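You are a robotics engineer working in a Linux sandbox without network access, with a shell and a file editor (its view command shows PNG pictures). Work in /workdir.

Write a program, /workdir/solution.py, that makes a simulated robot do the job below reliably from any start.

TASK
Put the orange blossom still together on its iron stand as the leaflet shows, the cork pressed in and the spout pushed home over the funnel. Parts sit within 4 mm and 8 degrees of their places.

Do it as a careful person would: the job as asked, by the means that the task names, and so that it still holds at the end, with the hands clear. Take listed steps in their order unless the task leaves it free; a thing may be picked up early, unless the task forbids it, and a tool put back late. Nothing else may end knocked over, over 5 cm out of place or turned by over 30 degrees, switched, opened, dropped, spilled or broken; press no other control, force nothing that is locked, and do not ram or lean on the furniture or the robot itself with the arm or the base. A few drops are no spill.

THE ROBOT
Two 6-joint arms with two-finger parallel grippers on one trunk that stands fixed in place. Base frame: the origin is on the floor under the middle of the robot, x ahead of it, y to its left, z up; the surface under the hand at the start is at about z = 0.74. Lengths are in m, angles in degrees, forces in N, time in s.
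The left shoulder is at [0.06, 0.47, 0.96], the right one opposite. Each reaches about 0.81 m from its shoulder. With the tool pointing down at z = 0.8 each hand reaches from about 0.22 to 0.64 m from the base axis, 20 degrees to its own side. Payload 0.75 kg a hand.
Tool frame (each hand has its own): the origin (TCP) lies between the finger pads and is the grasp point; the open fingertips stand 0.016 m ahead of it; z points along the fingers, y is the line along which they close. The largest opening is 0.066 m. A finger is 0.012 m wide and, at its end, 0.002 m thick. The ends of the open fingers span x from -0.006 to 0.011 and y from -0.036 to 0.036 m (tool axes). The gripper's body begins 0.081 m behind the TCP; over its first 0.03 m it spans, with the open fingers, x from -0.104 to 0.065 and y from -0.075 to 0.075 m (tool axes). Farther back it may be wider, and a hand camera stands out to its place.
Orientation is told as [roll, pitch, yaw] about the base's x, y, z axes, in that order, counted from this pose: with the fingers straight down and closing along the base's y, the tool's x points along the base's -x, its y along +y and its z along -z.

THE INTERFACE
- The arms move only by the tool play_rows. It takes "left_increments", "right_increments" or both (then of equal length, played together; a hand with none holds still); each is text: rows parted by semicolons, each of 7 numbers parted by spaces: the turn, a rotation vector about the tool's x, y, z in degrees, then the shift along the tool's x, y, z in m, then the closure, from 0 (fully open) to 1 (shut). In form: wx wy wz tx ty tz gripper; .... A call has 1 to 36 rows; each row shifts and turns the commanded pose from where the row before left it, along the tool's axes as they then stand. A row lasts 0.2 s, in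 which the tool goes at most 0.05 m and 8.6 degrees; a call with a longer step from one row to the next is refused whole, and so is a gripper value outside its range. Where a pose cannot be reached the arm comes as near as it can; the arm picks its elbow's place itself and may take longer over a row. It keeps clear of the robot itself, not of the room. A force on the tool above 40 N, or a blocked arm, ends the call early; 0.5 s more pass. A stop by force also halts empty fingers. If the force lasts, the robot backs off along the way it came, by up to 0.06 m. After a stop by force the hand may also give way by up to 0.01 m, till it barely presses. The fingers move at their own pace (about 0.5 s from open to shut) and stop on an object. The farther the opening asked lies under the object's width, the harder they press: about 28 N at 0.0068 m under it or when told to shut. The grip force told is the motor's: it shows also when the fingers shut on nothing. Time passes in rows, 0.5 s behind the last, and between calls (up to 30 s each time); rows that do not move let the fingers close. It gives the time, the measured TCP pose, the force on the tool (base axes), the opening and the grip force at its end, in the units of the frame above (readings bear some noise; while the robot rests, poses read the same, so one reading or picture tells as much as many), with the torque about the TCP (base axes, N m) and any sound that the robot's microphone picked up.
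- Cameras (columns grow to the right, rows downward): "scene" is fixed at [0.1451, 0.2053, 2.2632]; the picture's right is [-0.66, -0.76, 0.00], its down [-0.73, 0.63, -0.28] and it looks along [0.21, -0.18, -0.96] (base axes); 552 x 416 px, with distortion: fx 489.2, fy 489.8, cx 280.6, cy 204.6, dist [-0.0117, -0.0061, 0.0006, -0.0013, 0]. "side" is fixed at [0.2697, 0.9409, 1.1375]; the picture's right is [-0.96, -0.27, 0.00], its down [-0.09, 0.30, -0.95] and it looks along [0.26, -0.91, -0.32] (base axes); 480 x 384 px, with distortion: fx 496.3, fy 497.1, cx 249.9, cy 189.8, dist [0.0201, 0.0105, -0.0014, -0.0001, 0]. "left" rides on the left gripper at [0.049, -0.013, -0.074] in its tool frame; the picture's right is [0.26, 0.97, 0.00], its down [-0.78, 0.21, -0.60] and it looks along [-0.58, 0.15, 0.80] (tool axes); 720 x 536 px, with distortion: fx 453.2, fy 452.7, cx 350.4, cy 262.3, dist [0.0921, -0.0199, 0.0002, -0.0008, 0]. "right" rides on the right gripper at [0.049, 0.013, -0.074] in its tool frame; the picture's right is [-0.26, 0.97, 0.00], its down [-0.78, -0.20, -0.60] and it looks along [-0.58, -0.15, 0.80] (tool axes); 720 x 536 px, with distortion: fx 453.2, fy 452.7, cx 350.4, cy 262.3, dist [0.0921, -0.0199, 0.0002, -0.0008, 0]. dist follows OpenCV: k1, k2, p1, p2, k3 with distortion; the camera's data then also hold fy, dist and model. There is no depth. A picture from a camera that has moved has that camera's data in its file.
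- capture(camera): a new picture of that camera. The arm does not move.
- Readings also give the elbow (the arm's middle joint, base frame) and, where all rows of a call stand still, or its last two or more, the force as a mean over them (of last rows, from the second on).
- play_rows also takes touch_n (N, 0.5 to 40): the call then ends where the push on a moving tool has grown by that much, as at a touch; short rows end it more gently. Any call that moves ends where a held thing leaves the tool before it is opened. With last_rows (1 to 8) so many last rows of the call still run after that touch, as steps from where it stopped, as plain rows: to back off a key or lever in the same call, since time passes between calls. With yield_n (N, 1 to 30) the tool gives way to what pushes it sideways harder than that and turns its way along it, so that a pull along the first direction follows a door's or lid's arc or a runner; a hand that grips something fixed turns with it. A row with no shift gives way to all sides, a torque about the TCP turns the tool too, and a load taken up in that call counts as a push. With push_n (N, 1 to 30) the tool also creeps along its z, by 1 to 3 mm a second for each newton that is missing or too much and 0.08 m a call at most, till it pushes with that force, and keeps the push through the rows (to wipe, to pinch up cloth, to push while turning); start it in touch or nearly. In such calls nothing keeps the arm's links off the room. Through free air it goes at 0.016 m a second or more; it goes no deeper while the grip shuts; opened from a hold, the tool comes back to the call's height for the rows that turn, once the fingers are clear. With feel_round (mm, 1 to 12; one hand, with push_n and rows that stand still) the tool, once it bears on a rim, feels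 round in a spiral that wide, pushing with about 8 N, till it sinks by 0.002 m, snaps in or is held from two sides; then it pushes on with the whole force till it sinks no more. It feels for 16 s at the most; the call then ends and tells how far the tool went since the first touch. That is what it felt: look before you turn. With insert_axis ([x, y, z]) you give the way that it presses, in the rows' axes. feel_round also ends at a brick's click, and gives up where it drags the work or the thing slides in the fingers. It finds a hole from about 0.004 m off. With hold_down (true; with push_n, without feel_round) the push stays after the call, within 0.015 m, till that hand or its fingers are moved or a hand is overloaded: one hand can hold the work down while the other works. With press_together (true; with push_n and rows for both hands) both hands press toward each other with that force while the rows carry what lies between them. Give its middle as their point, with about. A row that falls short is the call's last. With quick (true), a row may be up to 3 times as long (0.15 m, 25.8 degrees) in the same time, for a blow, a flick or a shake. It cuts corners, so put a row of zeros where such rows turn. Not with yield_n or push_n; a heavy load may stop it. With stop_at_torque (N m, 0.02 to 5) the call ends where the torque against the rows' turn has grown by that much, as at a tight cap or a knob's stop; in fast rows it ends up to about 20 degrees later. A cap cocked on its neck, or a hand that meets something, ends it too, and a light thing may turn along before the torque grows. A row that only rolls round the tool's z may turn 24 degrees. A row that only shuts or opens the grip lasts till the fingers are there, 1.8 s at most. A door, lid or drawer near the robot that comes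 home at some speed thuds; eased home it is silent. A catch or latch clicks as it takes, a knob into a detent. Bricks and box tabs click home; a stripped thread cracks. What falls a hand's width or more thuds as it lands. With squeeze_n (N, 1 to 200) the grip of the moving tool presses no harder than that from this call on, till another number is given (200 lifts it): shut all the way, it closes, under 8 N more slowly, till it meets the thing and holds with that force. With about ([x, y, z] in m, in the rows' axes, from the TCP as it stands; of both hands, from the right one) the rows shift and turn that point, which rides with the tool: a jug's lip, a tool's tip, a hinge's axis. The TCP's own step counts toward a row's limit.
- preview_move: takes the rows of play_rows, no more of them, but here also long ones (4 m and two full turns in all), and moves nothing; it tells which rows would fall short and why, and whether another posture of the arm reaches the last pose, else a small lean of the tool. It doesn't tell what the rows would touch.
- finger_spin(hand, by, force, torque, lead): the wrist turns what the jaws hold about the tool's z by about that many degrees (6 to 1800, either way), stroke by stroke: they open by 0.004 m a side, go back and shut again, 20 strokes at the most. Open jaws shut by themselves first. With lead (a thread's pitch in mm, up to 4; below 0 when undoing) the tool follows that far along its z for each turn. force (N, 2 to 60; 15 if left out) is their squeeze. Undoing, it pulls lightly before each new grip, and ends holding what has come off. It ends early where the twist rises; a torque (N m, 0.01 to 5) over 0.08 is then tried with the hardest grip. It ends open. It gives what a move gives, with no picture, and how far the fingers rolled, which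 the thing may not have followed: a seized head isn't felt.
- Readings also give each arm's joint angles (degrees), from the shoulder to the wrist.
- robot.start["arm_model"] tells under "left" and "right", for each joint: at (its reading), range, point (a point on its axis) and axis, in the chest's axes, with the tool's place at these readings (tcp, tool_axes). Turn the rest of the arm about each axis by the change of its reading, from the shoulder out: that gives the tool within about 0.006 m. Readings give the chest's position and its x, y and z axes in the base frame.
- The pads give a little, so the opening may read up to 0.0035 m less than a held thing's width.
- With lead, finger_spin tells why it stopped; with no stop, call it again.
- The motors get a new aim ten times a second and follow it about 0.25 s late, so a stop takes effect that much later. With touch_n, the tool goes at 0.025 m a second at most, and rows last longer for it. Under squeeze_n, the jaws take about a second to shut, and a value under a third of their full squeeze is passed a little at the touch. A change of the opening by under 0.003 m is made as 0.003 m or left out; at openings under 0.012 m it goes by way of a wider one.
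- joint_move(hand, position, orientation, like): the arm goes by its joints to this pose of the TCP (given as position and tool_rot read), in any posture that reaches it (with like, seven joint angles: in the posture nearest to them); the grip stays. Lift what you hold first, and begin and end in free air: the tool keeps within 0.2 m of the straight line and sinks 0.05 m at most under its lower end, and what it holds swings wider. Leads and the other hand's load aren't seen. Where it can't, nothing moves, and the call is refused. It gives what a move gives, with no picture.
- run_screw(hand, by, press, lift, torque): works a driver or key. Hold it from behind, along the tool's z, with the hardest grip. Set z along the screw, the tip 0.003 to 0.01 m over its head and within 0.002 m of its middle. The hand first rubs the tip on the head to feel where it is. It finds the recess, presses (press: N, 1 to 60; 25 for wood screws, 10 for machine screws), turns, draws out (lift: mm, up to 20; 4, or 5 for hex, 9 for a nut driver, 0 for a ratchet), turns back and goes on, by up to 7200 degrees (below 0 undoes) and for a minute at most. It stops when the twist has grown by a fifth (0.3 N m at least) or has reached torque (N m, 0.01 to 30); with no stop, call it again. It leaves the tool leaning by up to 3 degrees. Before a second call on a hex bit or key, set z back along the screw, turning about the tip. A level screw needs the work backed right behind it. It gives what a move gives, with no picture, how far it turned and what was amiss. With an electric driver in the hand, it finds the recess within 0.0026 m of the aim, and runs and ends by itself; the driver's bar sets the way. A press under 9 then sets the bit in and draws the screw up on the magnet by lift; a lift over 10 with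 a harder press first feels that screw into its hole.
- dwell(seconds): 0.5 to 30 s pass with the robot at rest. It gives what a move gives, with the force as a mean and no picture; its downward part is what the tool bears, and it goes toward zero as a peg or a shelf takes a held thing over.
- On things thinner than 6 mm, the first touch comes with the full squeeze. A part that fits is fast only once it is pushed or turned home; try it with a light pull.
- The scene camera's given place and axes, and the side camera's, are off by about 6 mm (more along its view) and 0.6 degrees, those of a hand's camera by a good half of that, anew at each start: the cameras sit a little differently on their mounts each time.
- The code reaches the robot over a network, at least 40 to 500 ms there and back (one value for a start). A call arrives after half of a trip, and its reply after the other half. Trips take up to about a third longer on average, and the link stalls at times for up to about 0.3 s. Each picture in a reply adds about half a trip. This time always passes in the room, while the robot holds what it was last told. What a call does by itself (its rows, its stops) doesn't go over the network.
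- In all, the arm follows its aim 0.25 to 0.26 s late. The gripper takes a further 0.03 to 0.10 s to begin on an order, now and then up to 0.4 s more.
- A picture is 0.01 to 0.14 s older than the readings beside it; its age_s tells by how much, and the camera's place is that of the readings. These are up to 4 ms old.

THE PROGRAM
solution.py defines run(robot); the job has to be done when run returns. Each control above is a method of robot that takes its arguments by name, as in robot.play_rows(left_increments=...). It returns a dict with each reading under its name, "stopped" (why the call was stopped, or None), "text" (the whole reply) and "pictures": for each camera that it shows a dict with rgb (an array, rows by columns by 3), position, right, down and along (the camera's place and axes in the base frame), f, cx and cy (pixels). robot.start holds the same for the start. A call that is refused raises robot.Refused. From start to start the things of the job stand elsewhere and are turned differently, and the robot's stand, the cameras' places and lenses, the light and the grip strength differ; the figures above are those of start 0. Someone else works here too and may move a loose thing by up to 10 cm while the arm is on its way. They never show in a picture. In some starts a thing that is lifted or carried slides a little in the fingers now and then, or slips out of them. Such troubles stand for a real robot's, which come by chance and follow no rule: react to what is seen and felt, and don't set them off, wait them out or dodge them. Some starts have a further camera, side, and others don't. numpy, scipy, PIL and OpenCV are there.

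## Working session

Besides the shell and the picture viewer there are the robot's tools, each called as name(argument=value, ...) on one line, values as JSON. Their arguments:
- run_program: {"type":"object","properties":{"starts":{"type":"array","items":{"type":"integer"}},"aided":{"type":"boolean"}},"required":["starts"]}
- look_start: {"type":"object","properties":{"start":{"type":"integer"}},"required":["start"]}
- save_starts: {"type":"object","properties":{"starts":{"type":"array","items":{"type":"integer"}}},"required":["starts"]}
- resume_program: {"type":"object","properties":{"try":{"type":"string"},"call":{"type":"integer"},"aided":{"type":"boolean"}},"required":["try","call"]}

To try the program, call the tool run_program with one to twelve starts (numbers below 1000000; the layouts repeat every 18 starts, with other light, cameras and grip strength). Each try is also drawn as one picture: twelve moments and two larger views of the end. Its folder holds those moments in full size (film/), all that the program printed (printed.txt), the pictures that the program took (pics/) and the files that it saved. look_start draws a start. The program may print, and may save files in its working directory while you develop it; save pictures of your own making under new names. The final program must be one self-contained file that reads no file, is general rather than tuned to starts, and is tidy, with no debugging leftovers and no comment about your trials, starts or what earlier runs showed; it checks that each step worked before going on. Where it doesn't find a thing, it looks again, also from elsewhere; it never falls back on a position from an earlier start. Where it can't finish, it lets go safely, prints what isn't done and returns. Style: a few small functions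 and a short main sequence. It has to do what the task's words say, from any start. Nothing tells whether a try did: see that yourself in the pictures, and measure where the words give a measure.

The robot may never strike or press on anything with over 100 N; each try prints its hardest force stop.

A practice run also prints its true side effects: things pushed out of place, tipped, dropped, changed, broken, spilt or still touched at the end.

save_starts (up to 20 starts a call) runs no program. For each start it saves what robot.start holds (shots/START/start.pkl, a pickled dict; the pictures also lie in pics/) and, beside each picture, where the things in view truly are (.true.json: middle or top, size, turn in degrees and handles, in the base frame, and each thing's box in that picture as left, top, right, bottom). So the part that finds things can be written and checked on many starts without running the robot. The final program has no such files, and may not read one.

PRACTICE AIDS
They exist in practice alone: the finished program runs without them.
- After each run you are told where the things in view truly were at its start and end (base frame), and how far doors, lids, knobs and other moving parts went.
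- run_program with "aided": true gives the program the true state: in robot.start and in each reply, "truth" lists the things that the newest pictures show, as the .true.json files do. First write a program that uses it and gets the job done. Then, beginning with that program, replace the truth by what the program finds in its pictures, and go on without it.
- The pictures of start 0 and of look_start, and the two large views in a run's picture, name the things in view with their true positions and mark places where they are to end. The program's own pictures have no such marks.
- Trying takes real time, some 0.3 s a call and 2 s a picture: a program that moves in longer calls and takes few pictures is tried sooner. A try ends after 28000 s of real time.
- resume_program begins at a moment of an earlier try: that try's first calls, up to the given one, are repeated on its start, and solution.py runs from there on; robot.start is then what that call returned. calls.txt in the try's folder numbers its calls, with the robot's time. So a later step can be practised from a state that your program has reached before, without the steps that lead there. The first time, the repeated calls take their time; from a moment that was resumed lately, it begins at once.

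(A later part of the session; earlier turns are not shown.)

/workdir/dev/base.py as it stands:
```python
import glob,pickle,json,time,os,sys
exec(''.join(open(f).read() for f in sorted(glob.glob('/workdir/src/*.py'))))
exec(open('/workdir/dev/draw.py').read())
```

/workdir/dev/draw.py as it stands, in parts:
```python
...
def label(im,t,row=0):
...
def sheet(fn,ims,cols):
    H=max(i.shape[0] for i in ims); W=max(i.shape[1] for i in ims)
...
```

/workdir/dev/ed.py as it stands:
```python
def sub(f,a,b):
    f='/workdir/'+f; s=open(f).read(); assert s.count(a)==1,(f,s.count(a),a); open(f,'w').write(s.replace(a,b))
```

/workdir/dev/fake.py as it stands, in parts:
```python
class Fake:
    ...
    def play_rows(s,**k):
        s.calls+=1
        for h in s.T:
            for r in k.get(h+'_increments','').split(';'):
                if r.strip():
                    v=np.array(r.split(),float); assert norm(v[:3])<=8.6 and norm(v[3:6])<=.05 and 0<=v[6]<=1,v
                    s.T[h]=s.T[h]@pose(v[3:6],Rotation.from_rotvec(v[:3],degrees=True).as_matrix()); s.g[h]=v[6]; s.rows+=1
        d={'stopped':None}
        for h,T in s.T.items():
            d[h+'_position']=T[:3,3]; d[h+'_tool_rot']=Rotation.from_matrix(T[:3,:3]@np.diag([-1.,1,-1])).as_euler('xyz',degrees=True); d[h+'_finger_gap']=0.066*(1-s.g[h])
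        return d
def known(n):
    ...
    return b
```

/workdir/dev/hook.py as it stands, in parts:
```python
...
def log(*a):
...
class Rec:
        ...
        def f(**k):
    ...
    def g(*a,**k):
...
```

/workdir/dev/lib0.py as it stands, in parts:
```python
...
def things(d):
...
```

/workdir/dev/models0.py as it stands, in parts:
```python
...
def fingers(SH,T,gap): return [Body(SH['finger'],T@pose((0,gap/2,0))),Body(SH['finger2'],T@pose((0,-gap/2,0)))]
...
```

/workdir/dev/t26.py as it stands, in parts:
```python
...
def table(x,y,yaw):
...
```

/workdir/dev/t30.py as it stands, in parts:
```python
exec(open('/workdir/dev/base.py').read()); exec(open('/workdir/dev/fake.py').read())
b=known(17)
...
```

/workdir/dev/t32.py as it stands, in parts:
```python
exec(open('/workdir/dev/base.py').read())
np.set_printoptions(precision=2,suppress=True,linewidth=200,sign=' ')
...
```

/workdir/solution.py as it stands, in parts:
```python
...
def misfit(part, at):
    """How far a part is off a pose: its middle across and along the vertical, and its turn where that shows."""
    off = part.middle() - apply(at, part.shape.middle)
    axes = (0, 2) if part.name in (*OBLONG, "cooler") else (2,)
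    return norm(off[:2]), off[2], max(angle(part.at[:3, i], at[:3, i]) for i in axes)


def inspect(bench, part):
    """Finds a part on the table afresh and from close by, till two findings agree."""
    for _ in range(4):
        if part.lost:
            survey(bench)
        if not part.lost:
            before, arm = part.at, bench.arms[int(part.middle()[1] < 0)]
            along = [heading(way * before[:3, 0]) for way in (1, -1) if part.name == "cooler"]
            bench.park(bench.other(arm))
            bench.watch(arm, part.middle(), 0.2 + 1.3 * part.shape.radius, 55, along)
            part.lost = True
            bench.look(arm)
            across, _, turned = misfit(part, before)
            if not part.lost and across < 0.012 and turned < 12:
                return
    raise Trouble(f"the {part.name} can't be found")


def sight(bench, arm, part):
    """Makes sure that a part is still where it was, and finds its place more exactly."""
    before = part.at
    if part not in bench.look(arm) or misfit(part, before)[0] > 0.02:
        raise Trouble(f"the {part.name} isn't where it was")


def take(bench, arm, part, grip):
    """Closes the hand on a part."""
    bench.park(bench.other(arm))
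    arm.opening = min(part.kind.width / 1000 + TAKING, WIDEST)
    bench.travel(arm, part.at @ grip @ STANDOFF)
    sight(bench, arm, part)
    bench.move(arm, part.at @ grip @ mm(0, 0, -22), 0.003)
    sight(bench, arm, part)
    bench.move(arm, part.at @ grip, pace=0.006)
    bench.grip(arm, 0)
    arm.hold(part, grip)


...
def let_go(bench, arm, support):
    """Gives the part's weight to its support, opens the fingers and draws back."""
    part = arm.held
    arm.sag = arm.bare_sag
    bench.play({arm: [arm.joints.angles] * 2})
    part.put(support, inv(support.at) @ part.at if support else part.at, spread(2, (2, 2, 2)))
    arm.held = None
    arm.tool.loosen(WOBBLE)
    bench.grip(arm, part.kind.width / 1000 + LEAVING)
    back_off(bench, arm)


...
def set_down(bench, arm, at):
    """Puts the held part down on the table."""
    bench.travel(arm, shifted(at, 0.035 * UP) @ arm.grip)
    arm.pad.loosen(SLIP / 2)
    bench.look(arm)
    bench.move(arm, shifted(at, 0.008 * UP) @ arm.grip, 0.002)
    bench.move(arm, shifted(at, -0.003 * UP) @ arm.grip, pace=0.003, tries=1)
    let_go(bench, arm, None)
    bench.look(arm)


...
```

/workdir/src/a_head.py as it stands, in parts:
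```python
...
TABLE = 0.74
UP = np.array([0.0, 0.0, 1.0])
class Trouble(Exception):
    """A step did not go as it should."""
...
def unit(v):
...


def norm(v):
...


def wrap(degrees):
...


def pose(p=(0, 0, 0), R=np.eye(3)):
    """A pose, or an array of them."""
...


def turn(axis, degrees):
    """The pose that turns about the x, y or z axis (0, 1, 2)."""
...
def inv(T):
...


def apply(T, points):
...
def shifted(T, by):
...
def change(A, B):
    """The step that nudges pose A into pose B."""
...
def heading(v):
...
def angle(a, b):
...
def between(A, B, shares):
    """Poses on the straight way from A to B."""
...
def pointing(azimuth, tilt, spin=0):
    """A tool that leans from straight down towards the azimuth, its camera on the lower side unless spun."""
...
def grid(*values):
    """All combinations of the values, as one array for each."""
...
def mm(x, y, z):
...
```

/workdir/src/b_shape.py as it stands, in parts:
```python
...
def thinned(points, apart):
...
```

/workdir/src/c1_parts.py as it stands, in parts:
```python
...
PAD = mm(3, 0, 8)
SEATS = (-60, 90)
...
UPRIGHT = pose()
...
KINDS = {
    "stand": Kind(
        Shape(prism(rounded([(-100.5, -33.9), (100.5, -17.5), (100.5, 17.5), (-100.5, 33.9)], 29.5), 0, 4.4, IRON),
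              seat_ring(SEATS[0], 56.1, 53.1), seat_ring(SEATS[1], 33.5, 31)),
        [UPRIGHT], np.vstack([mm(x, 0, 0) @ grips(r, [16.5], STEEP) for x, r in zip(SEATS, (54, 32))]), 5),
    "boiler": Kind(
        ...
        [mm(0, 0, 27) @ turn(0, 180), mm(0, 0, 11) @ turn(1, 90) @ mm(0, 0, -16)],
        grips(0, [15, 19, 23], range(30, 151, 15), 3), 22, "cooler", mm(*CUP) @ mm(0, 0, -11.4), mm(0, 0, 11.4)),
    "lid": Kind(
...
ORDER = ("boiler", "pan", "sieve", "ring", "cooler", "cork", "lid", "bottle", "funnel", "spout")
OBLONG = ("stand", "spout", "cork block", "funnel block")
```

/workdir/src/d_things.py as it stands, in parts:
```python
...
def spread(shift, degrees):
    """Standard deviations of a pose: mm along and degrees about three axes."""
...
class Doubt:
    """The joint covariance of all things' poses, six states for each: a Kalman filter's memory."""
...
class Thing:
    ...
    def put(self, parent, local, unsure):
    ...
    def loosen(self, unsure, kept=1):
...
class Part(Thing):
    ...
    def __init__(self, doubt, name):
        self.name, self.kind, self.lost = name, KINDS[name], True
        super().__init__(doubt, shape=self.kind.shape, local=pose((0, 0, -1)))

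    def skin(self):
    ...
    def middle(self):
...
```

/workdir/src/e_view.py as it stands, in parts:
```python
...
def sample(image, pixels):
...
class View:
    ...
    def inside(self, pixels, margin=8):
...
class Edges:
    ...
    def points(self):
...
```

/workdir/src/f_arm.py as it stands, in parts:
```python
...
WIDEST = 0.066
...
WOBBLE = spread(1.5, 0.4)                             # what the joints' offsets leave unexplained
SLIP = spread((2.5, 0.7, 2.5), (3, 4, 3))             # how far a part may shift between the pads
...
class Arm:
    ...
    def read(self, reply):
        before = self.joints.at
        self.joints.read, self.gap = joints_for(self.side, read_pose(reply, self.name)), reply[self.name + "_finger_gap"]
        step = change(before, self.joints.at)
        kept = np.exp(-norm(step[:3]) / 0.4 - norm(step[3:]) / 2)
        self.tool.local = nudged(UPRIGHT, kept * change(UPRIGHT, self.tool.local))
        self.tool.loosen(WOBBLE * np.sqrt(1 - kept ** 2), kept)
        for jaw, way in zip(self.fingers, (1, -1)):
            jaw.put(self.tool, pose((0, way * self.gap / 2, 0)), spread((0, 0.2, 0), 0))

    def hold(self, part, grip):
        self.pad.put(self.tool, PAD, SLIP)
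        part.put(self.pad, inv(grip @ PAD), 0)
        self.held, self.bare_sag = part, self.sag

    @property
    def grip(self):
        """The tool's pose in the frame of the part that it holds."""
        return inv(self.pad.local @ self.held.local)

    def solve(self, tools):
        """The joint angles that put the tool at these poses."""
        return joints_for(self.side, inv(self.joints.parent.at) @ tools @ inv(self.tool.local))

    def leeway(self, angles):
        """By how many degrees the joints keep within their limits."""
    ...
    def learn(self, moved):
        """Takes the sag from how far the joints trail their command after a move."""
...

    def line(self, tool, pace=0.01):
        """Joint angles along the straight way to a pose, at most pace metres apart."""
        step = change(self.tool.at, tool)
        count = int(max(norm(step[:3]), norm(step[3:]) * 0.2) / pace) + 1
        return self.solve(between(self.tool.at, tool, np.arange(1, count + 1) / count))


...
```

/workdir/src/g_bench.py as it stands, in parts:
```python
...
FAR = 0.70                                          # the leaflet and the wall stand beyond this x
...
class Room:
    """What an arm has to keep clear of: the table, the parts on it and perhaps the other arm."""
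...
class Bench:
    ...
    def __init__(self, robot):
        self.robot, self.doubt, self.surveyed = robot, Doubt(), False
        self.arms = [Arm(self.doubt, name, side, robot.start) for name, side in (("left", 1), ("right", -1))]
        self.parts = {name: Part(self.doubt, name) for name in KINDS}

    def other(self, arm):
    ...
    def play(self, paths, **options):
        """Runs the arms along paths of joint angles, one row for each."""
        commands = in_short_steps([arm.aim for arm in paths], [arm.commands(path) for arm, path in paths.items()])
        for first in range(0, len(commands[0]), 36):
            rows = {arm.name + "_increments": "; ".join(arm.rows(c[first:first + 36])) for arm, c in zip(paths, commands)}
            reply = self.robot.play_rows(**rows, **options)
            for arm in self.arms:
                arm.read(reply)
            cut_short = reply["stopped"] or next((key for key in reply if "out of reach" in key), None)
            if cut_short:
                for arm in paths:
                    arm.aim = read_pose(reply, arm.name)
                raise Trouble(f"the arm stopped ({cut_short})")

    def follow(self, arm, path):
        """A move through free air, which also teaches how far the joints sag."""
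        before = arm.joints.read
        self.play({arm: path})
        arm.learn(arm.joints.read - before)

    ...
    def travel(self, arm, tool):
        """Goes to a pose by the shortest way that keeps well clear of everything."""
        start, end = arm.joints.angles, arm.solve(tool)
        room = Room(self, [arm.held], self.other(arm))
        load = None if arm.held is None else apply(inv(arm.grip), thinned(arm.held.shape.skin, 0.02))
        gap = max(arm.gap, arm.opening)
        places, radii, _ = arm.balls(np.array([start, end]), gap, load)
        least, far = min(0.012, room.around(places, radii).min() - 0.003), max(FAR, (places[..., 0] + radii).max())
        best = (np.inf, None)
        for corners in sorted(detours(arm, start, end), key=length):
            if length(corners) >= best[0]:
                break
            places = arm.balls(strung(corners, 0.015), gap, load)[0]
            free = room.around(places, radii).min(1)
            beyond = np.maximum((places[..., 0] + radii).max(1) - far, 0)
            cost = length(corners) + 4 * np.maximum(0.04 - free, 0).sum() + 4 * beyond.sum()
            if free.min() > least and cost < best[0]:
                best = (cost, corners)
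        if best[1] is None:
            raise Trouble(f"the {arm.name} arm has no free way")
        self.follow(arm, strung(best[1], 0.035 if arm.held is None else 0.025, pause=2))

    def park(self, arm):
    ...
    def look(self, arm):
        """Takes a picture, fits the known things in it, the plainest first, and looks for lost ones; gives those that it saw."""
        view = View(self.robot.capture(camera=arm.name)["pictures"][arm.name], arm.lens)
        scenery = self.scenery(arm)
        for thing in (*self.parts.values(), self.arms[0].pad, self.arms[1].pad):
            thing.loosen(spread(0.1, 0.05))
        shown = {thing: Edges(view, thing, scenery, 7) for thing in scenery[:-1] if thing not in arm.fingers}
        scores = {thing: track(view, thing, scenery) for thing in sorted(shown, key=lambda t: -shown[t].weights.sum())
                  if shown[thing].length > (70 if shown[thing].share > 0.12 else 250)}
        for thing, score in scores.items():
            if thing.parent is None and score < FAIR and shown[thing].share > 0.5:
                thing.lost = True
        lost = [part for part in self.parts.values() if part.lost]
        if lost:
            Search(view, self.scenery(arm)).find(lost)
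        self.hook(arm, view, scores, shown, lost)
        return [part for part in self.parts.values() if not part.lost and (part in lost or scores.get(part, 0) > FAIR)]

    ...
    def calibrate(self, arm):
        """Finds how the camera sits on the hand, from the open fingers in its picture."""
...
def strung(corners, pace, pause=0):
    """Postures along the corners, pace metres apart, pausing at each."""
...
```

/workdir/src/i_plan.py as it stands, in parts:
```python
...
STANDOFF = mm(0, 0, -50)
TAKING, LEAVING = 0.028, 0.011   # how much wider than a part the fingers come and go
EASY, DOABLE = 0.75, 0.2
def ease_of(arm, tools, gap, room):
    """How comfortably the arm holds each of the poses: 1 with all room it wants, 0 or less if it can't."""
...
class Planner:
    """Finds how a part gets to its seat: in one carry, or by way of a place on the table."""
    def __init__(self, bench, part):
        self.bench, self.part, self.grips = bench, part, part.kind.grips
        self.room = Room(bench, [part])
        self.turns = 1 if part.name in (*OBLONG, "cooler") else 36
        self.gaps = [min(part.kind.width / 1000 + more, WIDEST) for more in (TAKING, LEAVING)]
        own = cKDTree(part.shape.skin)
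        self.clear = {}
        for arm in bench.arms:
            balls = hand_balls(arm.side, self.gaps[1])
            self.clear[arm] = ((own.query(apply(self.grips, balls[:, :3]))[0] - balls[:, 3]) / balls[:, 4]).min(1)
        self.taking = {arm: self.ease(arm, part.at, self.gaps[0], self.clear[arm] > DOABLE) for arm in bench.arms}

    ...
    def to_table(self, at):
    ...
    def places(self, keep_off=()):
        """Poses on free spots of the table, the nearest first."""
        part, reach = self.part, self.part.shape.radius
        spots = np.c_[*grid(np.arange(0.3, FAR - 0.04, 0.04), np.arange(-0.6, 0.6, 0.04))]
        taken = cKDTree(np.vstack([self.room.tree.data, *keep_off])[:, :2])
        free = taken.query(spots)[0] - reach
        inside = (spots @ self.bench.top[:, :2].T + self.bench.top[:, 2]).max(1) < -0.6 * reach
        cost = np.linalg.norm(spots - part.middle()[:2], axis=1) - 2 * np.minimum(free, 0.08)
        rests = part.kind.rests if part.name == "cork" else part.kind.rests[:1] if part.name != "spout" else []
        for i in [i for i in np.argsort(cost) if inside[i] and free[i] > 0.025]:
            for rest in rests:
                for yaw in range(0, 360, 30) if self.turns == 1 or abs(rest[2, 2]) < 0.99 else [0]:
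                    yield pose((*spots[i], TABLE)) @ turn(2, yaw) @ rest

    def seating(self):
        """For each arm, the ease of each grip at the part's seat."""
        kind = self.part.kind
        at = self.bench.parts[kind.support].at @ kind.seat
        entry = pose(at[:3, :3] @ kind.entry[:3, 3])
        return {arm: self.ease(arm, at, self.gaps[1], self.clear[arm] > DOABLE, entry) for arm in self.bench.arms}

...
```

```bash
cd /workdir && cat > dev/e1.py <<'E'
exec(open('/workdir/dev/ed.py').read())
sub('src/c1_parts.py','''grips(0, [15, 19, 23], range(30, 151, 15), 3), 22,''','''grips(0, [15, 19], (30, 45, 60, 75, 90, 105, 120, 128, 135, 143, 150), 3), 22,''')
sub('src/c1_parts.py','''OBLONG = ("stand", "spout", "cork block", "funnel block")
''','''BLOCKS = ("cork block", "funnel block")
OBLONG = ("stand", "spout", *BLOCKS)
''')
sub('src/d_things.py','''        self.name, self.kind, self.lost = name, KINDS[name], True
''','''        self.name, self.kind, self.lost = name, KINDS[name], True
        self.round = name not in (*OBLONG, "cooler")
''')
sub('src/f_arm.py','''        step = change(before, self.joints.at)
''','''        self.force = np.array(reply[self.name + "_contact_force"])
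        step = change(before, self.joints.at)
''')
sub('src/f_arm.py','''    @property
    def grip(self):''','''    def holds(self):
        """Whether the fingers stand as far apart as the held part is wide."""
        return self.held is not None and max(0.0015, self.held.kind.width / 1000 - 0.007) < self.gap < WIDEST - 0.003

    @property
    def grip(self):''')
sub('src/f_arm.py','''    def line(self, tool, pace=0.01):
        """Joint angles along the straight way to a pose, at most pace metres apart."""
        step = change(self.tool.at, tool)
        count = int(max(norm(step[:3]), norm(step[3:]) * 0.2) / pace) + 1
        return self.solve(between(self.tool.at, tool, np.arange(1, count + 1) / count))
''','''    def distance(self, tool):
        step = change(self.tool.at, tool)
        return max(norm(step[:3]), 0.15 * norm(step[3:]))

    def line(self, tool, count):
        """Joint angles along the straight way to a pose."""
        path = self.solve(between(self.tool.at, tool, np.arange(1, count + 1) / count))
        if self.leeway(path).min() < min(-3, self.leeway(self.joints.angles) - 1):
            raise Trouble(f"a pose is out of the {self.name} arm's reach")
        return path
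''')
sub('src/g_bench.py','''            reply = self.robot.play_rows(**rows, **options)
            for arm in self.arms:
                arm.read(reply)
''','''            reply = self.robot.play_rows(**rows, **options)
            self.heard = reply.get("heard")
            for arm in self.arms:
                arm.read(reply)
''')
a=open('/workdir/src/g_bench.py').read(); i=a.index('    def follow('); j=a.index('    def grip(')
open('/workdir/src/g_bench.py','w').write(a[:i]+'''    def follow(self, paths):
        """Runs the arms along paths and learns how far their joints sag under what they bear."""
        before = {arm: arm.joints.read for arm in paths}
        self.play(paths)
        for arm in paths:
            arm.learn(arm.joints.read - before[arm])

    def move(self, tools, pace=0.004, within=0.001, tries=1):
        """Takes arms straight to their poses, by pace metres a row; further tries make up for what is missing."""
        for _ in range(tries):
            count = int(max(arm.distance(tool) for arm, tool in tools.items()) / pace) + 1
            self.follow({arm: arm.line(tool, count) for arm, tool in tools.items()})
            if all(arm.distance(tool) < within for arm, tool in tools.items()):
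                return

    def relax(self, *arms):
        """Stops the arms from pressing on anything."""
        for arm in arms:
            arm.sag = arm.bare_sag
        self.play({arm: [arm.joints.angles] * 3 for arm in arms})

'''+a[j:])
sub('src/g_bench.py','''self.follow(arm, strung(best[1], 0.035 if arm.held is None else 0.025, pause=2))''','''self.follow({arm: strung(best[1], 0.035 if arm.held is None else 0.025, pause=2)})''')
sub('src/g_bench.py','''        for thing in (*self.parts.values(), self.arms[0].pad, self.arms[1].pad):
            thing.loosen(spread(0.1, 0.05))
''','''        for thing in (*self.parts.values(), self.arms[0].pad, self.arms[1].pad):
            thing.loosen(spread(0.1, (0.05, 0.05, 0)))
''')
sub('src/g_bench.py','''        self.robot, self.doubt, self.surveyed = robot, Doubt(), False
''','''        self.robot, self.doubt, self.surveyed, self.top, self.heard = robot, Doubt(), False, None, None
''')
sub('src/i_plan.py','''        self.turns = 1 if part.name in (*OBLONG, "cooler") else 36
''','''        self.turns = 36 if part.round else 1
''')
sub('src/i_plan.py','''        rests = part.kind.rests if part.name == "cork" else part.kind.rests[:1] if part.name != "spout" else []
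        for i in [i for i in np.argsort(cost) if inside[i] and free[i] > 0.025]:
            for rest in rests:
                for yaw in range(0, 360, 30) if self.turns == 1 or abs(rest[2, 2]) < 0.99 else [0]:
                    yield pose((*spots[i], TABLE)) @ turn(2, yaw) @ rest
''','''        rest = part.kind.rests[int(part.name == "spout" and part.at[2, 1] < 0)]
        for i in [i for i in np.argsort(cost) if inside[i] and free[i] > 0.025]:
            for yaw in [0] if part.round else range(0, 360, 30):
                yield pose((*spots[i], TABLE)) @ turn(2, yaw) @ rest

    def aside(self, keep_off):
        """The carry to a free spot of the table."""
        legs = []
        for at in itertools.islice(self.places(keep_off), 400):
            legs.append(self.to_table(at))
            if legs[-1].ease >= min(EASY, 0.9 * max(ease.max() for ease in self.taking.values())):
                break
        return max(legs, key=lambda leg: leg.ease)
''')
E
python3 dev/e1.py
cat > src/j_hands.py <<'E'


# ---------------------------------------------------------------- finding, taking and leaving parts

def survey(bench):
    """Looks for the parts that are lost: first where they were, then all over the table."""
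    wanted = [bench.parts[name] for name in ("stand", *ORDER)]
    spots = [(*part.middle()[:2], 0.38) for part in wanted if part.lost and part.middle()[2] > 0]
    spots += [(x, y * side, reach) for x, reach in ((0.4, 0.45), (0.6, 0.45), (0.5, 0.33)) for side in (1, -1) for y in (0.5, 0.25, 0.02)]
    bench.surveyed = False
    for x, y, reach in spots:
        if any(part.lost for part in wanted) or bench.top is None and x < 0.5:
            arm = bench.arms[int(y < 0)]
            bench.park(bench.other(arm))
            bench.watch(arm, np.array([x, y, TABLE]), reach, 70)
            bench.look(arm)
    bench.surveyed = True


def misfit(part, at):
    """How far a part is off a pose: its middle across and along the vertical, and its turn where that shows."""
    off = part.middle() - apply(at, part.shape.middle)
    return norm(off[:2]), off[2], max(angle(part.at[:3, i], at[:3, i]) for i in ((2,) if part.round else (0, 2)))


def inspect(bench, part):
    """Finds a part on the table afresh and from close by, till two findings agree."""
    for _ in range(4):
        if part.lost:
            survey(bench)
        if not part.lost:
            before, arm = part.at, bench.arms[int(part.middle()[1] < 0)]
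            along = [heading(way * before[:3, 0]) for way in (1, -1) if part.name == "cooler"]
            bench.park(bench.other(arm))
            bench.watch(arm, part.middle(), 0.2 + 1.3 * part.shape.radius, 55, along)
            part.lost = True
            bench.look(arm)
            across, _, turned = misfit(part, before)
            if not part.lost and across < 0.012 and turned < 12:
                return
    raise Trouble(f"the {part.name} can't be found")


def sight(bench, arm, part):
    """Makes sure that a part is still where it was, and finds its place more exactly."""
    before = part.at
    if part not in bench.look(arm) or misfit(part, before)[0] > 0.02:
        raise Trouble(f"the {part.name} isn't where it was")


def take(bench, arm, part, grip):
    """Closes the hand on a part."""
    bench.park(bench.other(arm))
    arm.opening = min(part.kind.width / 1000 + TAKING, WIDEST)
    bench.travel(arm, part.at @ grip @ STANDOFF)
    sight(bench, arm, part)
    bench.move({arm: part.at @ grip @ mm(0, 0, -22)}, 0.01, 0.003, tries=2)
    sight(bench, arm, part)
    bench.move({arm: part.at @ grip @ mm(0, 0, -8)}, 0.006)
    bench.move({arm: part.at @ grip}, within=0.002, tries=3)
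    bench.grip(arm, 0)
    arm.hold(part, grip)
    if not arm.holds():
        raise Trouble(f"the fingers missed the {part.name}")


def lift(bench, arm, way=0.03 * UP):
    """Lifts the part just taken, and sees how it hangs in the fingers."""
    bench.move({arm: shifted(arm.tool.at, way)}, 0.006, 0.008, tries=3)
    arm.tool.loosen(WOBBLE)
    if not arm.holds():
        raise Trouble(f"the {arm.held.name} didn't come along")
    bench.look(arm)


def let_go(bench, arm, support):
    """Gives the part's weight to its support, opens the fingers and draws back."""
    part = arm.held
    bench.relax(arm)
    part.put(support, inv(support.at) @ part.at if support else part.at, spread(2, (1.5, 1.5, 0 if part.round else 2)))
    arm.held = None
    arm.tool.loosen(WOBBLE)
    bench.grip(arm, min(part.kind.width / 1000, arm.gap + 0.002) + LEAVING)
    back_off(bench, arm)


def back_off(bench, arm):
    """Draws the fingers back from what lies between them."""
    tool = arm.tool.at
    rise = 0.012 * (UP - tool[2, 1] * tool[:3, 1])
    bench.follow({arm: strung(arm.solve(np.array([tool, shifted(tool @ mm(0, 0, -6), rise), shifted(tool @ STANDOFF, rise)])), 0.008)})


def set_down(bench, arm, at):
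    """Puts the held part down on the table."""
    bench.travel(arm, shifted(at, 0.035 * UP) @ arm.grip)
    arm.pad.loosen(SLIP / 2)
    bench.look(arm)
    bench.move({arm: shifted(at, 0.01 * UP) @ arm.grip}, 0.008, 0.003, tries=2)
    for height in (0.003, -0.003, -0.003):
        bench.move({arm: shifted(at, height * UP) @ arm.grip}, 0.003)
    let_go(bench, arm, None)
    bench.look(arm)
E
cat > src/k_seat.py <<'E'


# ---------------------------------------------------------------- seating parts

PRESSED = ("cork", "spout")
HARDEST = 30   # N


class Seating:
    """Brings a held part into its seat, under the other hand's camera."""

    def __init__(self, bench, leg):
        self.bench, self.leg, self.arm, self.helper, self.part = bench, leg, leg.arm, bench.other(leg.arm), leg.arm.held
        entry = self.part.kind.seat[:3, :3] @ self.part.kind.entry[:3, 3]
        self.way, self.depth, self.bearings = unit(entry), norm(entry), []

    def target(self, off):
        """The part's pose that far short of its seat."""
        return self.leg.support.at @ pose(off * self.way) @ self.leg.local

    def offset(self):
        """How far the part's foot is short of its seat, and how far beside the way to it."""
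        off = apply(inv(self.leg.support.at), self.part.at[:3, 3]) - self.leg.local[:3, 3]
        return off @ self.way, norm(np.cross(off, self.way))

    def advance(self, off, pace=0.003):
        self.bench.move({self.arm: self.target(off) @ self.arm.grip}, pace)

    def watch(self, off):
        """Takes the other hand's camera to a new view of the part's foot."""
        reach = 0.15 + 1.3 * self.part.shape.radius
        self.bearings.append(self.bench.watch(self.helper, self.target(off)[:3, 3], reach, 25, self.bearings[-2:]))

    def look(self, slip=SLIP / 4):
        """Finds the part and its support with both hands' cameras, allowing for a slide in the fingers."""
        for more in (1, 4, 10):
            self.arm.pad.loosen(slip * more)
            seen = self.bench.look(self.helper) + self.bench.look(self.arm)
            if not self.arm.holds():
                break
            if self.part in seen:
                return
        raise Trouble(f"the {self.part.name} doesn't show in the hand")

    def line_up(self):
        """Holds the part just off its entry, as seen from two sides."""
        for off, slip in ((0.016, SLIP / 2), (0.007, SLIP / 4)):
            self.watch(self.depth + off)
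            self.look(slip)
            self.advance(self.depth + off, 0.006)
        for _ in range(5):
            self.look()
            along, across = self.offset()
            if across < 0.0014 and along < self.depth + 0.009:
                return
            self.advance(self.depth + 0.005)

    def lower(self, till=-0.002):
        """Moves the part in by short steps, till it goes no farther."""
        stuck = 0
        for _ in range(30):
            before = self.offset()[0]
            self.advance(max(before - (0.006 if before > self.depth - 0.008 else 0.01), till))
            stuck = stuck + 1 if before - self.offset()[0] < 0.0015 else 0
            if stuck == 2 or self.offset()[0] < till + 0.0007:
                break
        self.arm.tool.loosen(WOBBLE / 2)

    def rise(self, off):
        self.bench.relax(self.arm)
        self.bench.move({self.arm: shifted(self.arm.tool.at, self.leg.support.at[:3, :3] @ self.way * (off - self.offset()[0]))})

    def press(self, braced=None):
        """Pushes the part home with a force that grows step by step, while the other hand may keep its place."""
        way = self.leg.support.at[:3, :3] @ self.way
        for _ in range(40):
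            before = self.offset()[0]
            self.bench.move({self.arm: self.target(max(before - 0.003, -0.003)) @ self.arm.grip, **(braced or {})}, 0.002)
            log("press", 1000 * np.array(self.offset()), self.arm.force @ way, self.helper.force @ way, self.bench.heard)
            if self.offset()[0] < -0.001 or self.arm.force @ way > HARDEST:
                break
        self.bench.relax(self.arm, *(braced or {}))
        self.arm.tool.loosen(WOBBLE)

    def brace(self):
        """Sets the other hand's open fingers against the cooler's wall, opposite the stub; gives their pose."""
        bench, helper, cooler = self.bench, self.helper, self.leg.support
        tilt, spin = grid(range(45, 91, 5), (0, 180))
        props = mm(-57, 0, 34) @ pointing(0, tilt, spin) @ mm(0, 0, -16)
        room = Room(bench, [cooler, bench.parts["cork"]], self.arm)
        ease = np.minimum(*(ease_of(helper, cooler.at @ mm(back, 0, 0) @ props, WIDEST, room) for back in (0, -55)))
        prop = props[np.argmax(ease + tilt / 300)]
        bench.travel(helper, cooler.at @ mm(-55, 0, 0) @ prop)
        for back in (-25, -8):
            bench.look(helper)
            bench.move({helper: cooler.at @ mm(back, 0, 0) @ prop}, 0.008, 0.003, tries=2)
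        bench.look(helper)
        helper.bare_sag = helper.sag
        for back in (-3, 0):
            bench.move({helper: cooler.at @ mm(back, 0, 0) @ prop}, 0.002)
        return cooler.at @ prop

    def push_home(self):
        if self.part.name == "cork":
            return self.press()
        prop = self.brace()
        self.press({self.helper: prop})
        self.bench.move({self.helper: shifted(prop, -0.055 * self.leg.support.at[:3, 0])}, 0.008)
        self.watch(0)

    def run(self):
        """Seats the part and lets it go once it is seen to sit."""
        self.bench.travel(self.arm, self.target(self.depth + 0.03) @ self.arm.grip)
        along = np.inf
        for attempt in range(5):
            if along > self.depth - 0.004:
                self.line_up()
            self.lower()
            self.look(SLIP / 2)
            if self.part.name in PRESSED and self.offset()[0] < self.depth - 0.002:
                self.push_home()
                self.look(SLIP / 2)
            along, across = self.offset()
            if along < 0.0025 and across < 0.002 + 0.0005 * attempt and misfit(self.part, self.target(0))[2] < 5:
                return self.leave()
            if self.part.name not in PRESSED or along > self.depth - 0.004:
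                self.rise(0.005 if along < 0.0025 else self.depth + 0.016)
                along = self.offset()[0]
        raise Trouble(f"the {self.part.name} doesn't go into its seat")

    def leave(self):
        part = self.part
        let_go(self.bench, self.arm, self.leg.support)
        seen = self.bench.look(self.helper) + self.bench.look(self.arm)
        if part not in seen:
            raise Trouble(f"the {part.name} doesn't show in its seat")


def sits(bench, part):
    """Whether a part is in its seat. If so, it is from now on taken to stand square there."""
    support, seat = bench.parts[part.kind.support], part.kind.seat
    across, height, turned = misfit(part, support.at @ seat)
    if part.parent is not support or across > 0.0035 or abs(height) > 0.003 or turned > 6:
        return False
    shift = apply(inv(support.at), part.middle()) - apply(seat, part.shape.middle)
    yaw = 0 if part.round else heading(part.local[:3, 0])
    part.put(support, shifted(seat @ turn(2, yaw), shift * (1, 1, 0)), spread((1, 1, 0.4), (0.2, 0.2, 0 if part.round else 1)))
    return True


def carry(bench, part, leg):
    if leg.ease < 0.1:
        raise Trouble(f"no hand can carry the {part.name}")
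    take(bench, leg.arm, part, leg.grip)
    lift(bench, leg.arm)
    if leg.support:
        Seating(bench, leg).run()
    else:
        set_down(bench, leg.arm, leg.local)


def fit(bench, part):
    """Carries a part to its seat, or a stage nearer; tells whether it sits."""
    if part.parent is None:
        inspect(bench, part)
    elif sits(bench, part):
        return True
    carry(bench, part, Planner(bench, part).plan())
    return sits(bench, part)
E
cat > src/l_stand.py <<'E'


# ---------------------------------------------------------------- sliding the stand to where both arms reach it

BOILER_AT, STAND_HEADING = 0.49 + 0.015j, np.radians(85)   # places on the table are complex numbers here
GYRATION = 0.075                                           # of the stand's friction on the table
# A way of shifting the stand, as arrays over many such ways: its place and heading so far, the cost, which
# parts it sweeps, and for each pull the arm, the grip, and the places and headings along it.
Ways = namedtuple("Ways", "place yaw cost swept arms grips places yaws")


def stand_poses(place, yaw):
    return pose(np.stack([place.real, place.imag, np.full(place.shape, TABLE)], -1)) @ turn(2, np.degrees(yaw))


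def pulled(place, yaw, pin, stroke, steps=10):
    """The places and headings of the stand while a pin on it is pulled straight."""
    track = [(place, yaw)]
    for _ in range(steps):
        lever = pin * np.exp(1j * yaw)
        yaw = yaw + (lever.conj() * stroke / steps).imag / (GYRATION ** 2 + abs(lever) ** 2)
        place = place + lever + stroke / steps - pin * np.exp(1j * yaw)
        track.append((place, yaw))
    return (np.stack(values, -1) for values in zip(*track))


class Shifting:
    """Searches for the fewest pulls that bring the stand into place, with the fewest parts to put aside."""

    def __init__(self, bench):
        self.bench, self.stand, self.rng = bench, bench.parts["stand"], np.random.default_rng(0)
        self.others = [part for part in bench.parts.values() if part is not self.stand and not part.lost]
        self.spots = np.array([complex(*part.middle()[:2]) for part in self.others])
        self.radii = np.array([np.linalg.norm((part.skin() - part.middle())[:, :2], axis=1).max() for part in self.others])
        self.tall = np.array([part.skin()[:, 2].max() > TABLE + 0.06 for part in self.others])
        self.fixed = np.array([part.name in BLOCKS for part in self.others])
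        self.limits = min(0.32, self.stand.skin()[:, 0].min()) - 0.005, max(FAR + 0.01, self.stand.skin()[:, 0].max()) + 0.005

    def gaps(self, place, yaw):
        """The room between the stand and each of the other things."""
        q = (self.spots - place[..., None]) * np.exp(-1j * yaw[..., None])
        x = np.clip(q.real, -0.1, 0.1)
        return np.hypot(q.real - x, np.maximum(abs(q.imag) - 0.0257 + 0.0816 * x, 0)) - 0.0295 - self.radii

    def near(self, points, room):
        return abs(self.spots - points[..., None]) < self.radii + room

    def misplacement(self, ways):
        off = ways.place + SEATS[0] / 1000 * np.exp(1j * ways.yaw) - BOILER_AT
        return (off.real / 0.025) ** 2 + (off.imag / 0.035) ** 2 + (wrap(np.degrees(ways.yaw - STAND_HEADING)) / 20) ** 2

    def in_the_way(self, ways):
        """The parts that are swept, or would be left too near a seat."""
        big, small = (ways.place + x / 1000 * np.exp(1j * ways.yaw) for x in SEATS)
        return (ways.swept | self.near(big, 0.125) | self.near(small, 0.075)) & ~self.fixed

    def reaches(self, arms, tools):
        return np.where(arms, *(arm.leeway(arm.solve(tools)) for arm in self.bench.arms[::-1])) > 6

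    def extend(self, ways, count=40000):
        """Adds one more pull, chosen at random, to each of many copies of the ways."""
        rng, grips = self.rng, self.stand.kind.grips
        i, arms, grip = (rng.integers(n, size=count) for n in (len(ways.cost), 2, len(grips)))
        able = self.reaches(arms, stand_poses(ways.place[i], ways.yaw[i]) @ grips[grip])
        i, arms, grip = (np.repeat(values[able], 2) for values in (i, arms, grip))
        pin = (grips[grip] @ PAD)[:, :2, 3] @ (1, 1j)
        stroke = BOILER_AT + (pin - SEATS[0] / 1000) * np.exp(1j * STAND_HEADING) - ways.place[i] - pin * np.exp(1j * ways.yaw[i])
        stray = rng.choice((0.012, 0.03, 0.1), len(i))
        stroke = stroke * (1 - 8 * stray * rng.random(len(i))) + stray * (rng.normal(size=(len(i), 2)) @ (1, 1j))
        places, yaws = pulled(ways.place[i], ways.yaw[i], pin, stroke)
        tools = stand_poses(places[:, ::5], yaws[:, ::5]) @ grips[grip, None]
        gaps = self.gaps(places, yaws)
        swept = (gaps[:, 1:] < np.minimum(gaps[:, :1], 0.01 + 0.12 * abs(stroke)[:, None, None] * np.linspace(0.3, 1, 10)[:, None])).any(1)
        swept |= self.near((tools @ mm(0, 0, -100))[..., :2, 3] @ (1, 1j), 0.11 * self.tall - 1 * ~self.tall).any(1)
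        swept |= self.near((tools @ mm(0, 0, -25))[..., :2, 3] @ (1, 1j), 0.04 - 0.015 * self.fixed).any(1)
        x = (places[..., None] + np.exp(1j * yaws)[..., None] * np.array([-0.1 - 0.034j, -0.1 + 0.034j, 0.1 - 0.018j, 0.1 + 0.018j])).real
        able = self.reaches(arms[:, None], tools).all(1) & ~(swept & self.fixed).any(1)
        able &= (x.min((1, 2)) - 0.03 > self.limits[0]) & (x.max((1, 2)) + 0.03 < self.limits[1])
        history = (np.concatenate([old[i], new[:, None]], 1) for old, new in zip(ways[4:], (arms, grip, places, yaws)))
        longer = Ways(places[:, -1], yaws[:, -1], ways.cost[i] + 1 + 2 * abs(stroke), ways.swept[i] | swept, *history)
        return Ways(*(values[able] for values in longer))

    def plan(self):
        """The best way found, as a single one of Ways."""
        at, none = self.stand.at, np.zeros((1, 0), int)
        ways = Ways(np.array([complex(*at[:2, 3])]), np.radians([heading(at[:3, 0])]), np.zeros(1),
                    np.zeros((1, len(self.others)), bool), none, none, np.zeros((1, 0, 11)), np.zeros((1, 0, 11)))
        found = []
        for pulls in range(5):
            total = ways.cost + self.misplacement(ways) + 0.7 * self.in_the_way(ways).sum(1)
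            found += [(total[i], Ways(*(values[i] for values in ways))) for i in np.argsort(total)[:1]]
            if not len(total) or pulls == 4 or min(cost for cost, _ in found) < pulls + 1.2:
                return min(found, key=lambda way: way[0])[1]
            promise = ways.cost + 0.6 * np.sqrt(self.misplacement(ways)) + 0.5 * ways.swept.sum(1)
            ways = self.extend(Ways(*(values[np.argsort(promise)[:400]] for values in ways)))

    def keep_off(self, way):
        """Points where no part should be put."""
        outline = thinned(self.stand.shape.skin, 0.02)
        swept = apply(stand_poses(np.append(way.places, way.place), np.append(way.yaws, way.yaw)), 1.15 * outline).reshape(-1, 3)
        seats = [apply(stand_poses(way.place, way.yaw) @ mm(x, 0, 0) @ turn(2, np.arange(0, 360, 10)), [(r, 0, 0)])[:, 0]
                 for x, r in zip(SEATS, (0.15, 0.09))]
        return [swept, *seats]


def pull(bench, arm, grip, track):
    """Slides the stand along a track, held by the rim of a seat."""
    stand = bench.parts["stand"]
    take(bench, arm, stand, grip)
    for at in (*track[1:], track[-1]):
        bench.move({arm: at @ grip}, 0.006)
    let_go(bench, arm, None)


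def shift_stand(bench, stand):
    """Clears the stand's way and gives it one pull; tells whether it is in place."""
    inspect(bench, stand)
    shifting = Shifting(bench)
    way = shifting.plan()
    blocking = [part for part, yes in zip(shifting.others, shifting.in_the_way(way)) if yes]
    for part in sorted(blocking, key=lambda part: -part.skin()[:, 2].max()):
        persist(bench, part, put_aside, shifting.keep_off(way))
    if len(way.arms):
        pull(bench, bench.arms[way.arms[0]], stand.kind.grips[way.grips[0]], stand_poses(way.places[0], way.yaws[0]))
    return not len(way.arms)


def put_aside(bench, part, keep_off):
    inspect(bench, part)
    carry(bench, part, Planner(bench, part).aside(keep_off))
    return True
E
cat > src/m_main.py <<'E'


# ---------------------------------------------------------------- the job

def recover(bench, part):
    """Gets the hands free and clear after a step went wrong, and finds out where the part is."""
    for arm in bench.arms:
        if arm.holds() and part.name != "stand":
            bench.relax(arm)
            lift(bench, arm)
            planner = Planner(bench, part)
            set_down(bench, arm, planner.resting(arm))
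        elif arm.held or arm.opening < WIDEST:
            if arm.held:
                part.put(None, part.at, 0)
                part.lost, arm.held = True, None
            bench.relax(arm)
            bench.grip(arm, max(arm.opening, arm.gap + LEAVING))
            back_off(bench, arm)


def persist(bench, part, step, *details):
    """Repeats a step with a part till it tells that it is done, and sorts out what goes wrong meanwhile."""
    for _ in range(10):
        try:
            if step(bench, part, *details):
                return
        except Trouble as why:
            log(f"Trying again: {why}.")
            recover(bench, part)
    raise Trouble(f"the {part.name} could not be placed")


def get_ready(bench):
    for arm in bench.arms:
        bench.calibrate(arm)
    survey(bench)
    bench.top = ConvexHull(np.vstack([part.skin() for part in bench.parts.values() if not part.lost])[:, :2]).equations
E
python3 - <<'E'
exec(open('/workdir/dev/ed.py').read())
sub('src/i_plan.py','''    def seating(self):''','''    def resting(self, arm):
        """Where the arm can put down the part that it holds."""
        def ease(at):
            return ease_of(arm, at @ np.array([arm.grip, arm.grip @ STANDOFF]), self.gaps[1], self.room).min()
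        places = (at @ turn(2, yaw) for at in self.places() for yaw in range(0, 360, 30 if self.part.round else 360))
        best = (-np.inf, None)
        for at in itertools.islice(places, 1500):
            best = max(best, (ease(at), at), key=lambda place: place[0])
            if best[0] > EASY:
                break
        return best[1]

    def seating(self):''')
sub('dev/fake.py','''d[h+'_finger_gap']=0.066*(1-s.g[h])''','''d[h+'_finger_gap']=0.066*(1-s.g[h]); d[h+'_contact_force']=[0,0,0]''')
E
cat > dev/t33.py <<'E'
exec(open('/workdir/dev/base.py').read()); exec(open('/workdir/dev/fake.py').read())
np.set_printoptions(precision=2,suppress=True,linewidth=200)
def draw(b,way,name):
    im=np.full((330,700,3),255,np.uint8); px=lambda p:np.int32(np.c_[350-p[:,1]*500,(0.85-p[:,0])*500])
    for at in stand_poses(way.places.ravel(),way.yaws.ravel()): cv2.polylines(im,[cv2.convexHull(px(apply(at,b.parts['stand'].shape.skin)))],True,(200,200,200))
    for k,p in b.parts.items(): cv2.polylines(im,[cv2.convexHull(px(p.skin()))],True,(0,0,200)); cv2.putText(im,k[:4],tuple(px(p.middle()[None])[0]-(12,0)),0,0.4,(0,0,0))
    cv2.putText(im,name,(5,20),0,0.6,(0,0,0)); return im
for n in map(int,sys.argv[1:]):
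    b=known(n); t0=time.time(); st=b.parts['stand']; out=''
    for k in range(7):
        s=Shifting(b); w=s.plan()
        for p in sorted([p for p,y in zip(s.others,s.in_the_way(w)) if y],key=lambda p:-p.skin()[:,2].max()):
            leg=Planner(b,p).aside(s.keep_off(w)); p.put(None,leg.local,0); out+=' %s%s%.1f(%.2f,%.2f)'%(p.name[:4],leg.arm.name[0].upper(),leg.ease,*leg.local[:2,3])
        if not len(w.arms): break
        a=b.arms[w.arms[0]]; tr=stand_poses(w.places[0],w.yaws[0]); g=st.kind.grips[w.grips[0]]
        e=min(ease_of(a,np.array([*(tr@g),tr[0]@g@STANDOFF,tr[-1]@g@STANDOFF]),0.02,Room(b,[st])))
        out+=' [%d %s%.1f %dmm %dd]'%(len(w.arms),a.name[0].upper(),e,1000*norm((tr[-1]@g-tr[0]@g)[:3,3]),np.degrees(w.yaws[0][-1]-w.yaws[0][0])); st.put(None,tr[-1],0)
    print(n,'%.0fs'%(time.time()-t0),out,'->',(st.at@mm(-60,0,0))[:2,3],round(heading(st.at[:3,0])),flush=True)
    out=[]; t0=time.time()
    for name in ORDER:
        p=b.parts[name]; s=name[:4]
        for k in range(3):
            leg=Planner(b,p).plan(); T=(leg.support.at if leg.support else UPRIGHT)@leg.local@leg.grip
            s+=' %s%.1f/%d'%(leg.arm.name[0].upper(),leg.ease,round(angle(T[:3,2],-UP)))
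            p.put(leg.support,leg.local,0)
            if leg.support: break
        p.put(b.parts[p.kind.support],p.kind.seat,0)
        out.append(s)
    print('    %.0fs'%(time.time()-t0),'|'.join(out),flush=True)
E
(OMP_NUM_THREADS=1 timeout 550 python3 dev/t33.py 0 2 4 6 8 10 12 14 16 > v/a.txt 2>&1 &) ; OMP_NUM_THREADS=1 timeout 550 python3 dev/t33.py 1 3 5 7 9 11 13 15 17 > v/b.txt 2>&1; sleep 20; cat v/a.txt v/b.txt
```

```text
Traceback (most recent call last):
  File "/workdir/dev/t33.py", line 13, in <module>
    leg=Planner(b,p).aside(s.keep_off(w)); p.put(None,leg.local,0); out+=' %s%s%.1f(%.2f,%.2f)'%(p.name[:4],leg.arm.name[0].upper(),leg.ease,*leg.local[:2,3])
  File "<string>", line 1277, in aside
ValueError: max() iterable argument is empty
Traceback (most recent call last):
  File "/workdir/dev/t33.py", line 13, in <module>
    leg=Planner(b,p).aside(s.keep_off(w)); p.put(None,leg.local,0); out+=' %s%s%.1f(%.2f,%.2f)'%(p.name[:4],leg.arm.name[0].upper(),leg.ease,*leg.local[:2,3])
  File "<string>", line 1277, in aside
ValueError: max() iterable argument is empty
```

```bash
cd /workdir && cat > dev/t34.py <<'E'
exec(open('/workdir/dev/base.py').read()); exec(open('/workdir/dev/fake.py').read())
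ims=[]
for n in range(18):
    b=known(n); p=b.robot.start['pictures']['scene']; cam=pose(p['position'],np.c_[p['right'],p['down'],p['along']])
    X,Y=np.meshgrid(np.arange(0.95,0.15,-0.004),np.arange(0.9,-0.9,-0.004),indexing='ij'); P=apply(inv(cam),np.c_[X.ravel(),Y.ravel(),np.full(X.size,0.74)])
    uv=(P[:,:2]/P[:,2:]*p['f']+(p['cx'],p['cy'])).reshape(*X.shape,2); im=sample(p['rgb'],uv)[:,:,::-1].copy()
    px=lambda p:np.int32(np.c_[(0.9-p[:,1])*250,(0.95-p[:,0])*250])
    for k,q in b.parts.items(): cv2.polylines(im,[cv2.convexHull(px(q.skin()))],True,(0,255,255))
    for x in(0.3,0.7): cv2.line(im,*map(tuple,px(np.array([[x,-.7],[x,.7]]))),(0,0,255))
    ims.append(label(im,str(n)))
sheet('v/m.png',ims,3)
E
OMP_NUM_THREADS=1 python3 dev/t34.py
```

```text
(no output)
```

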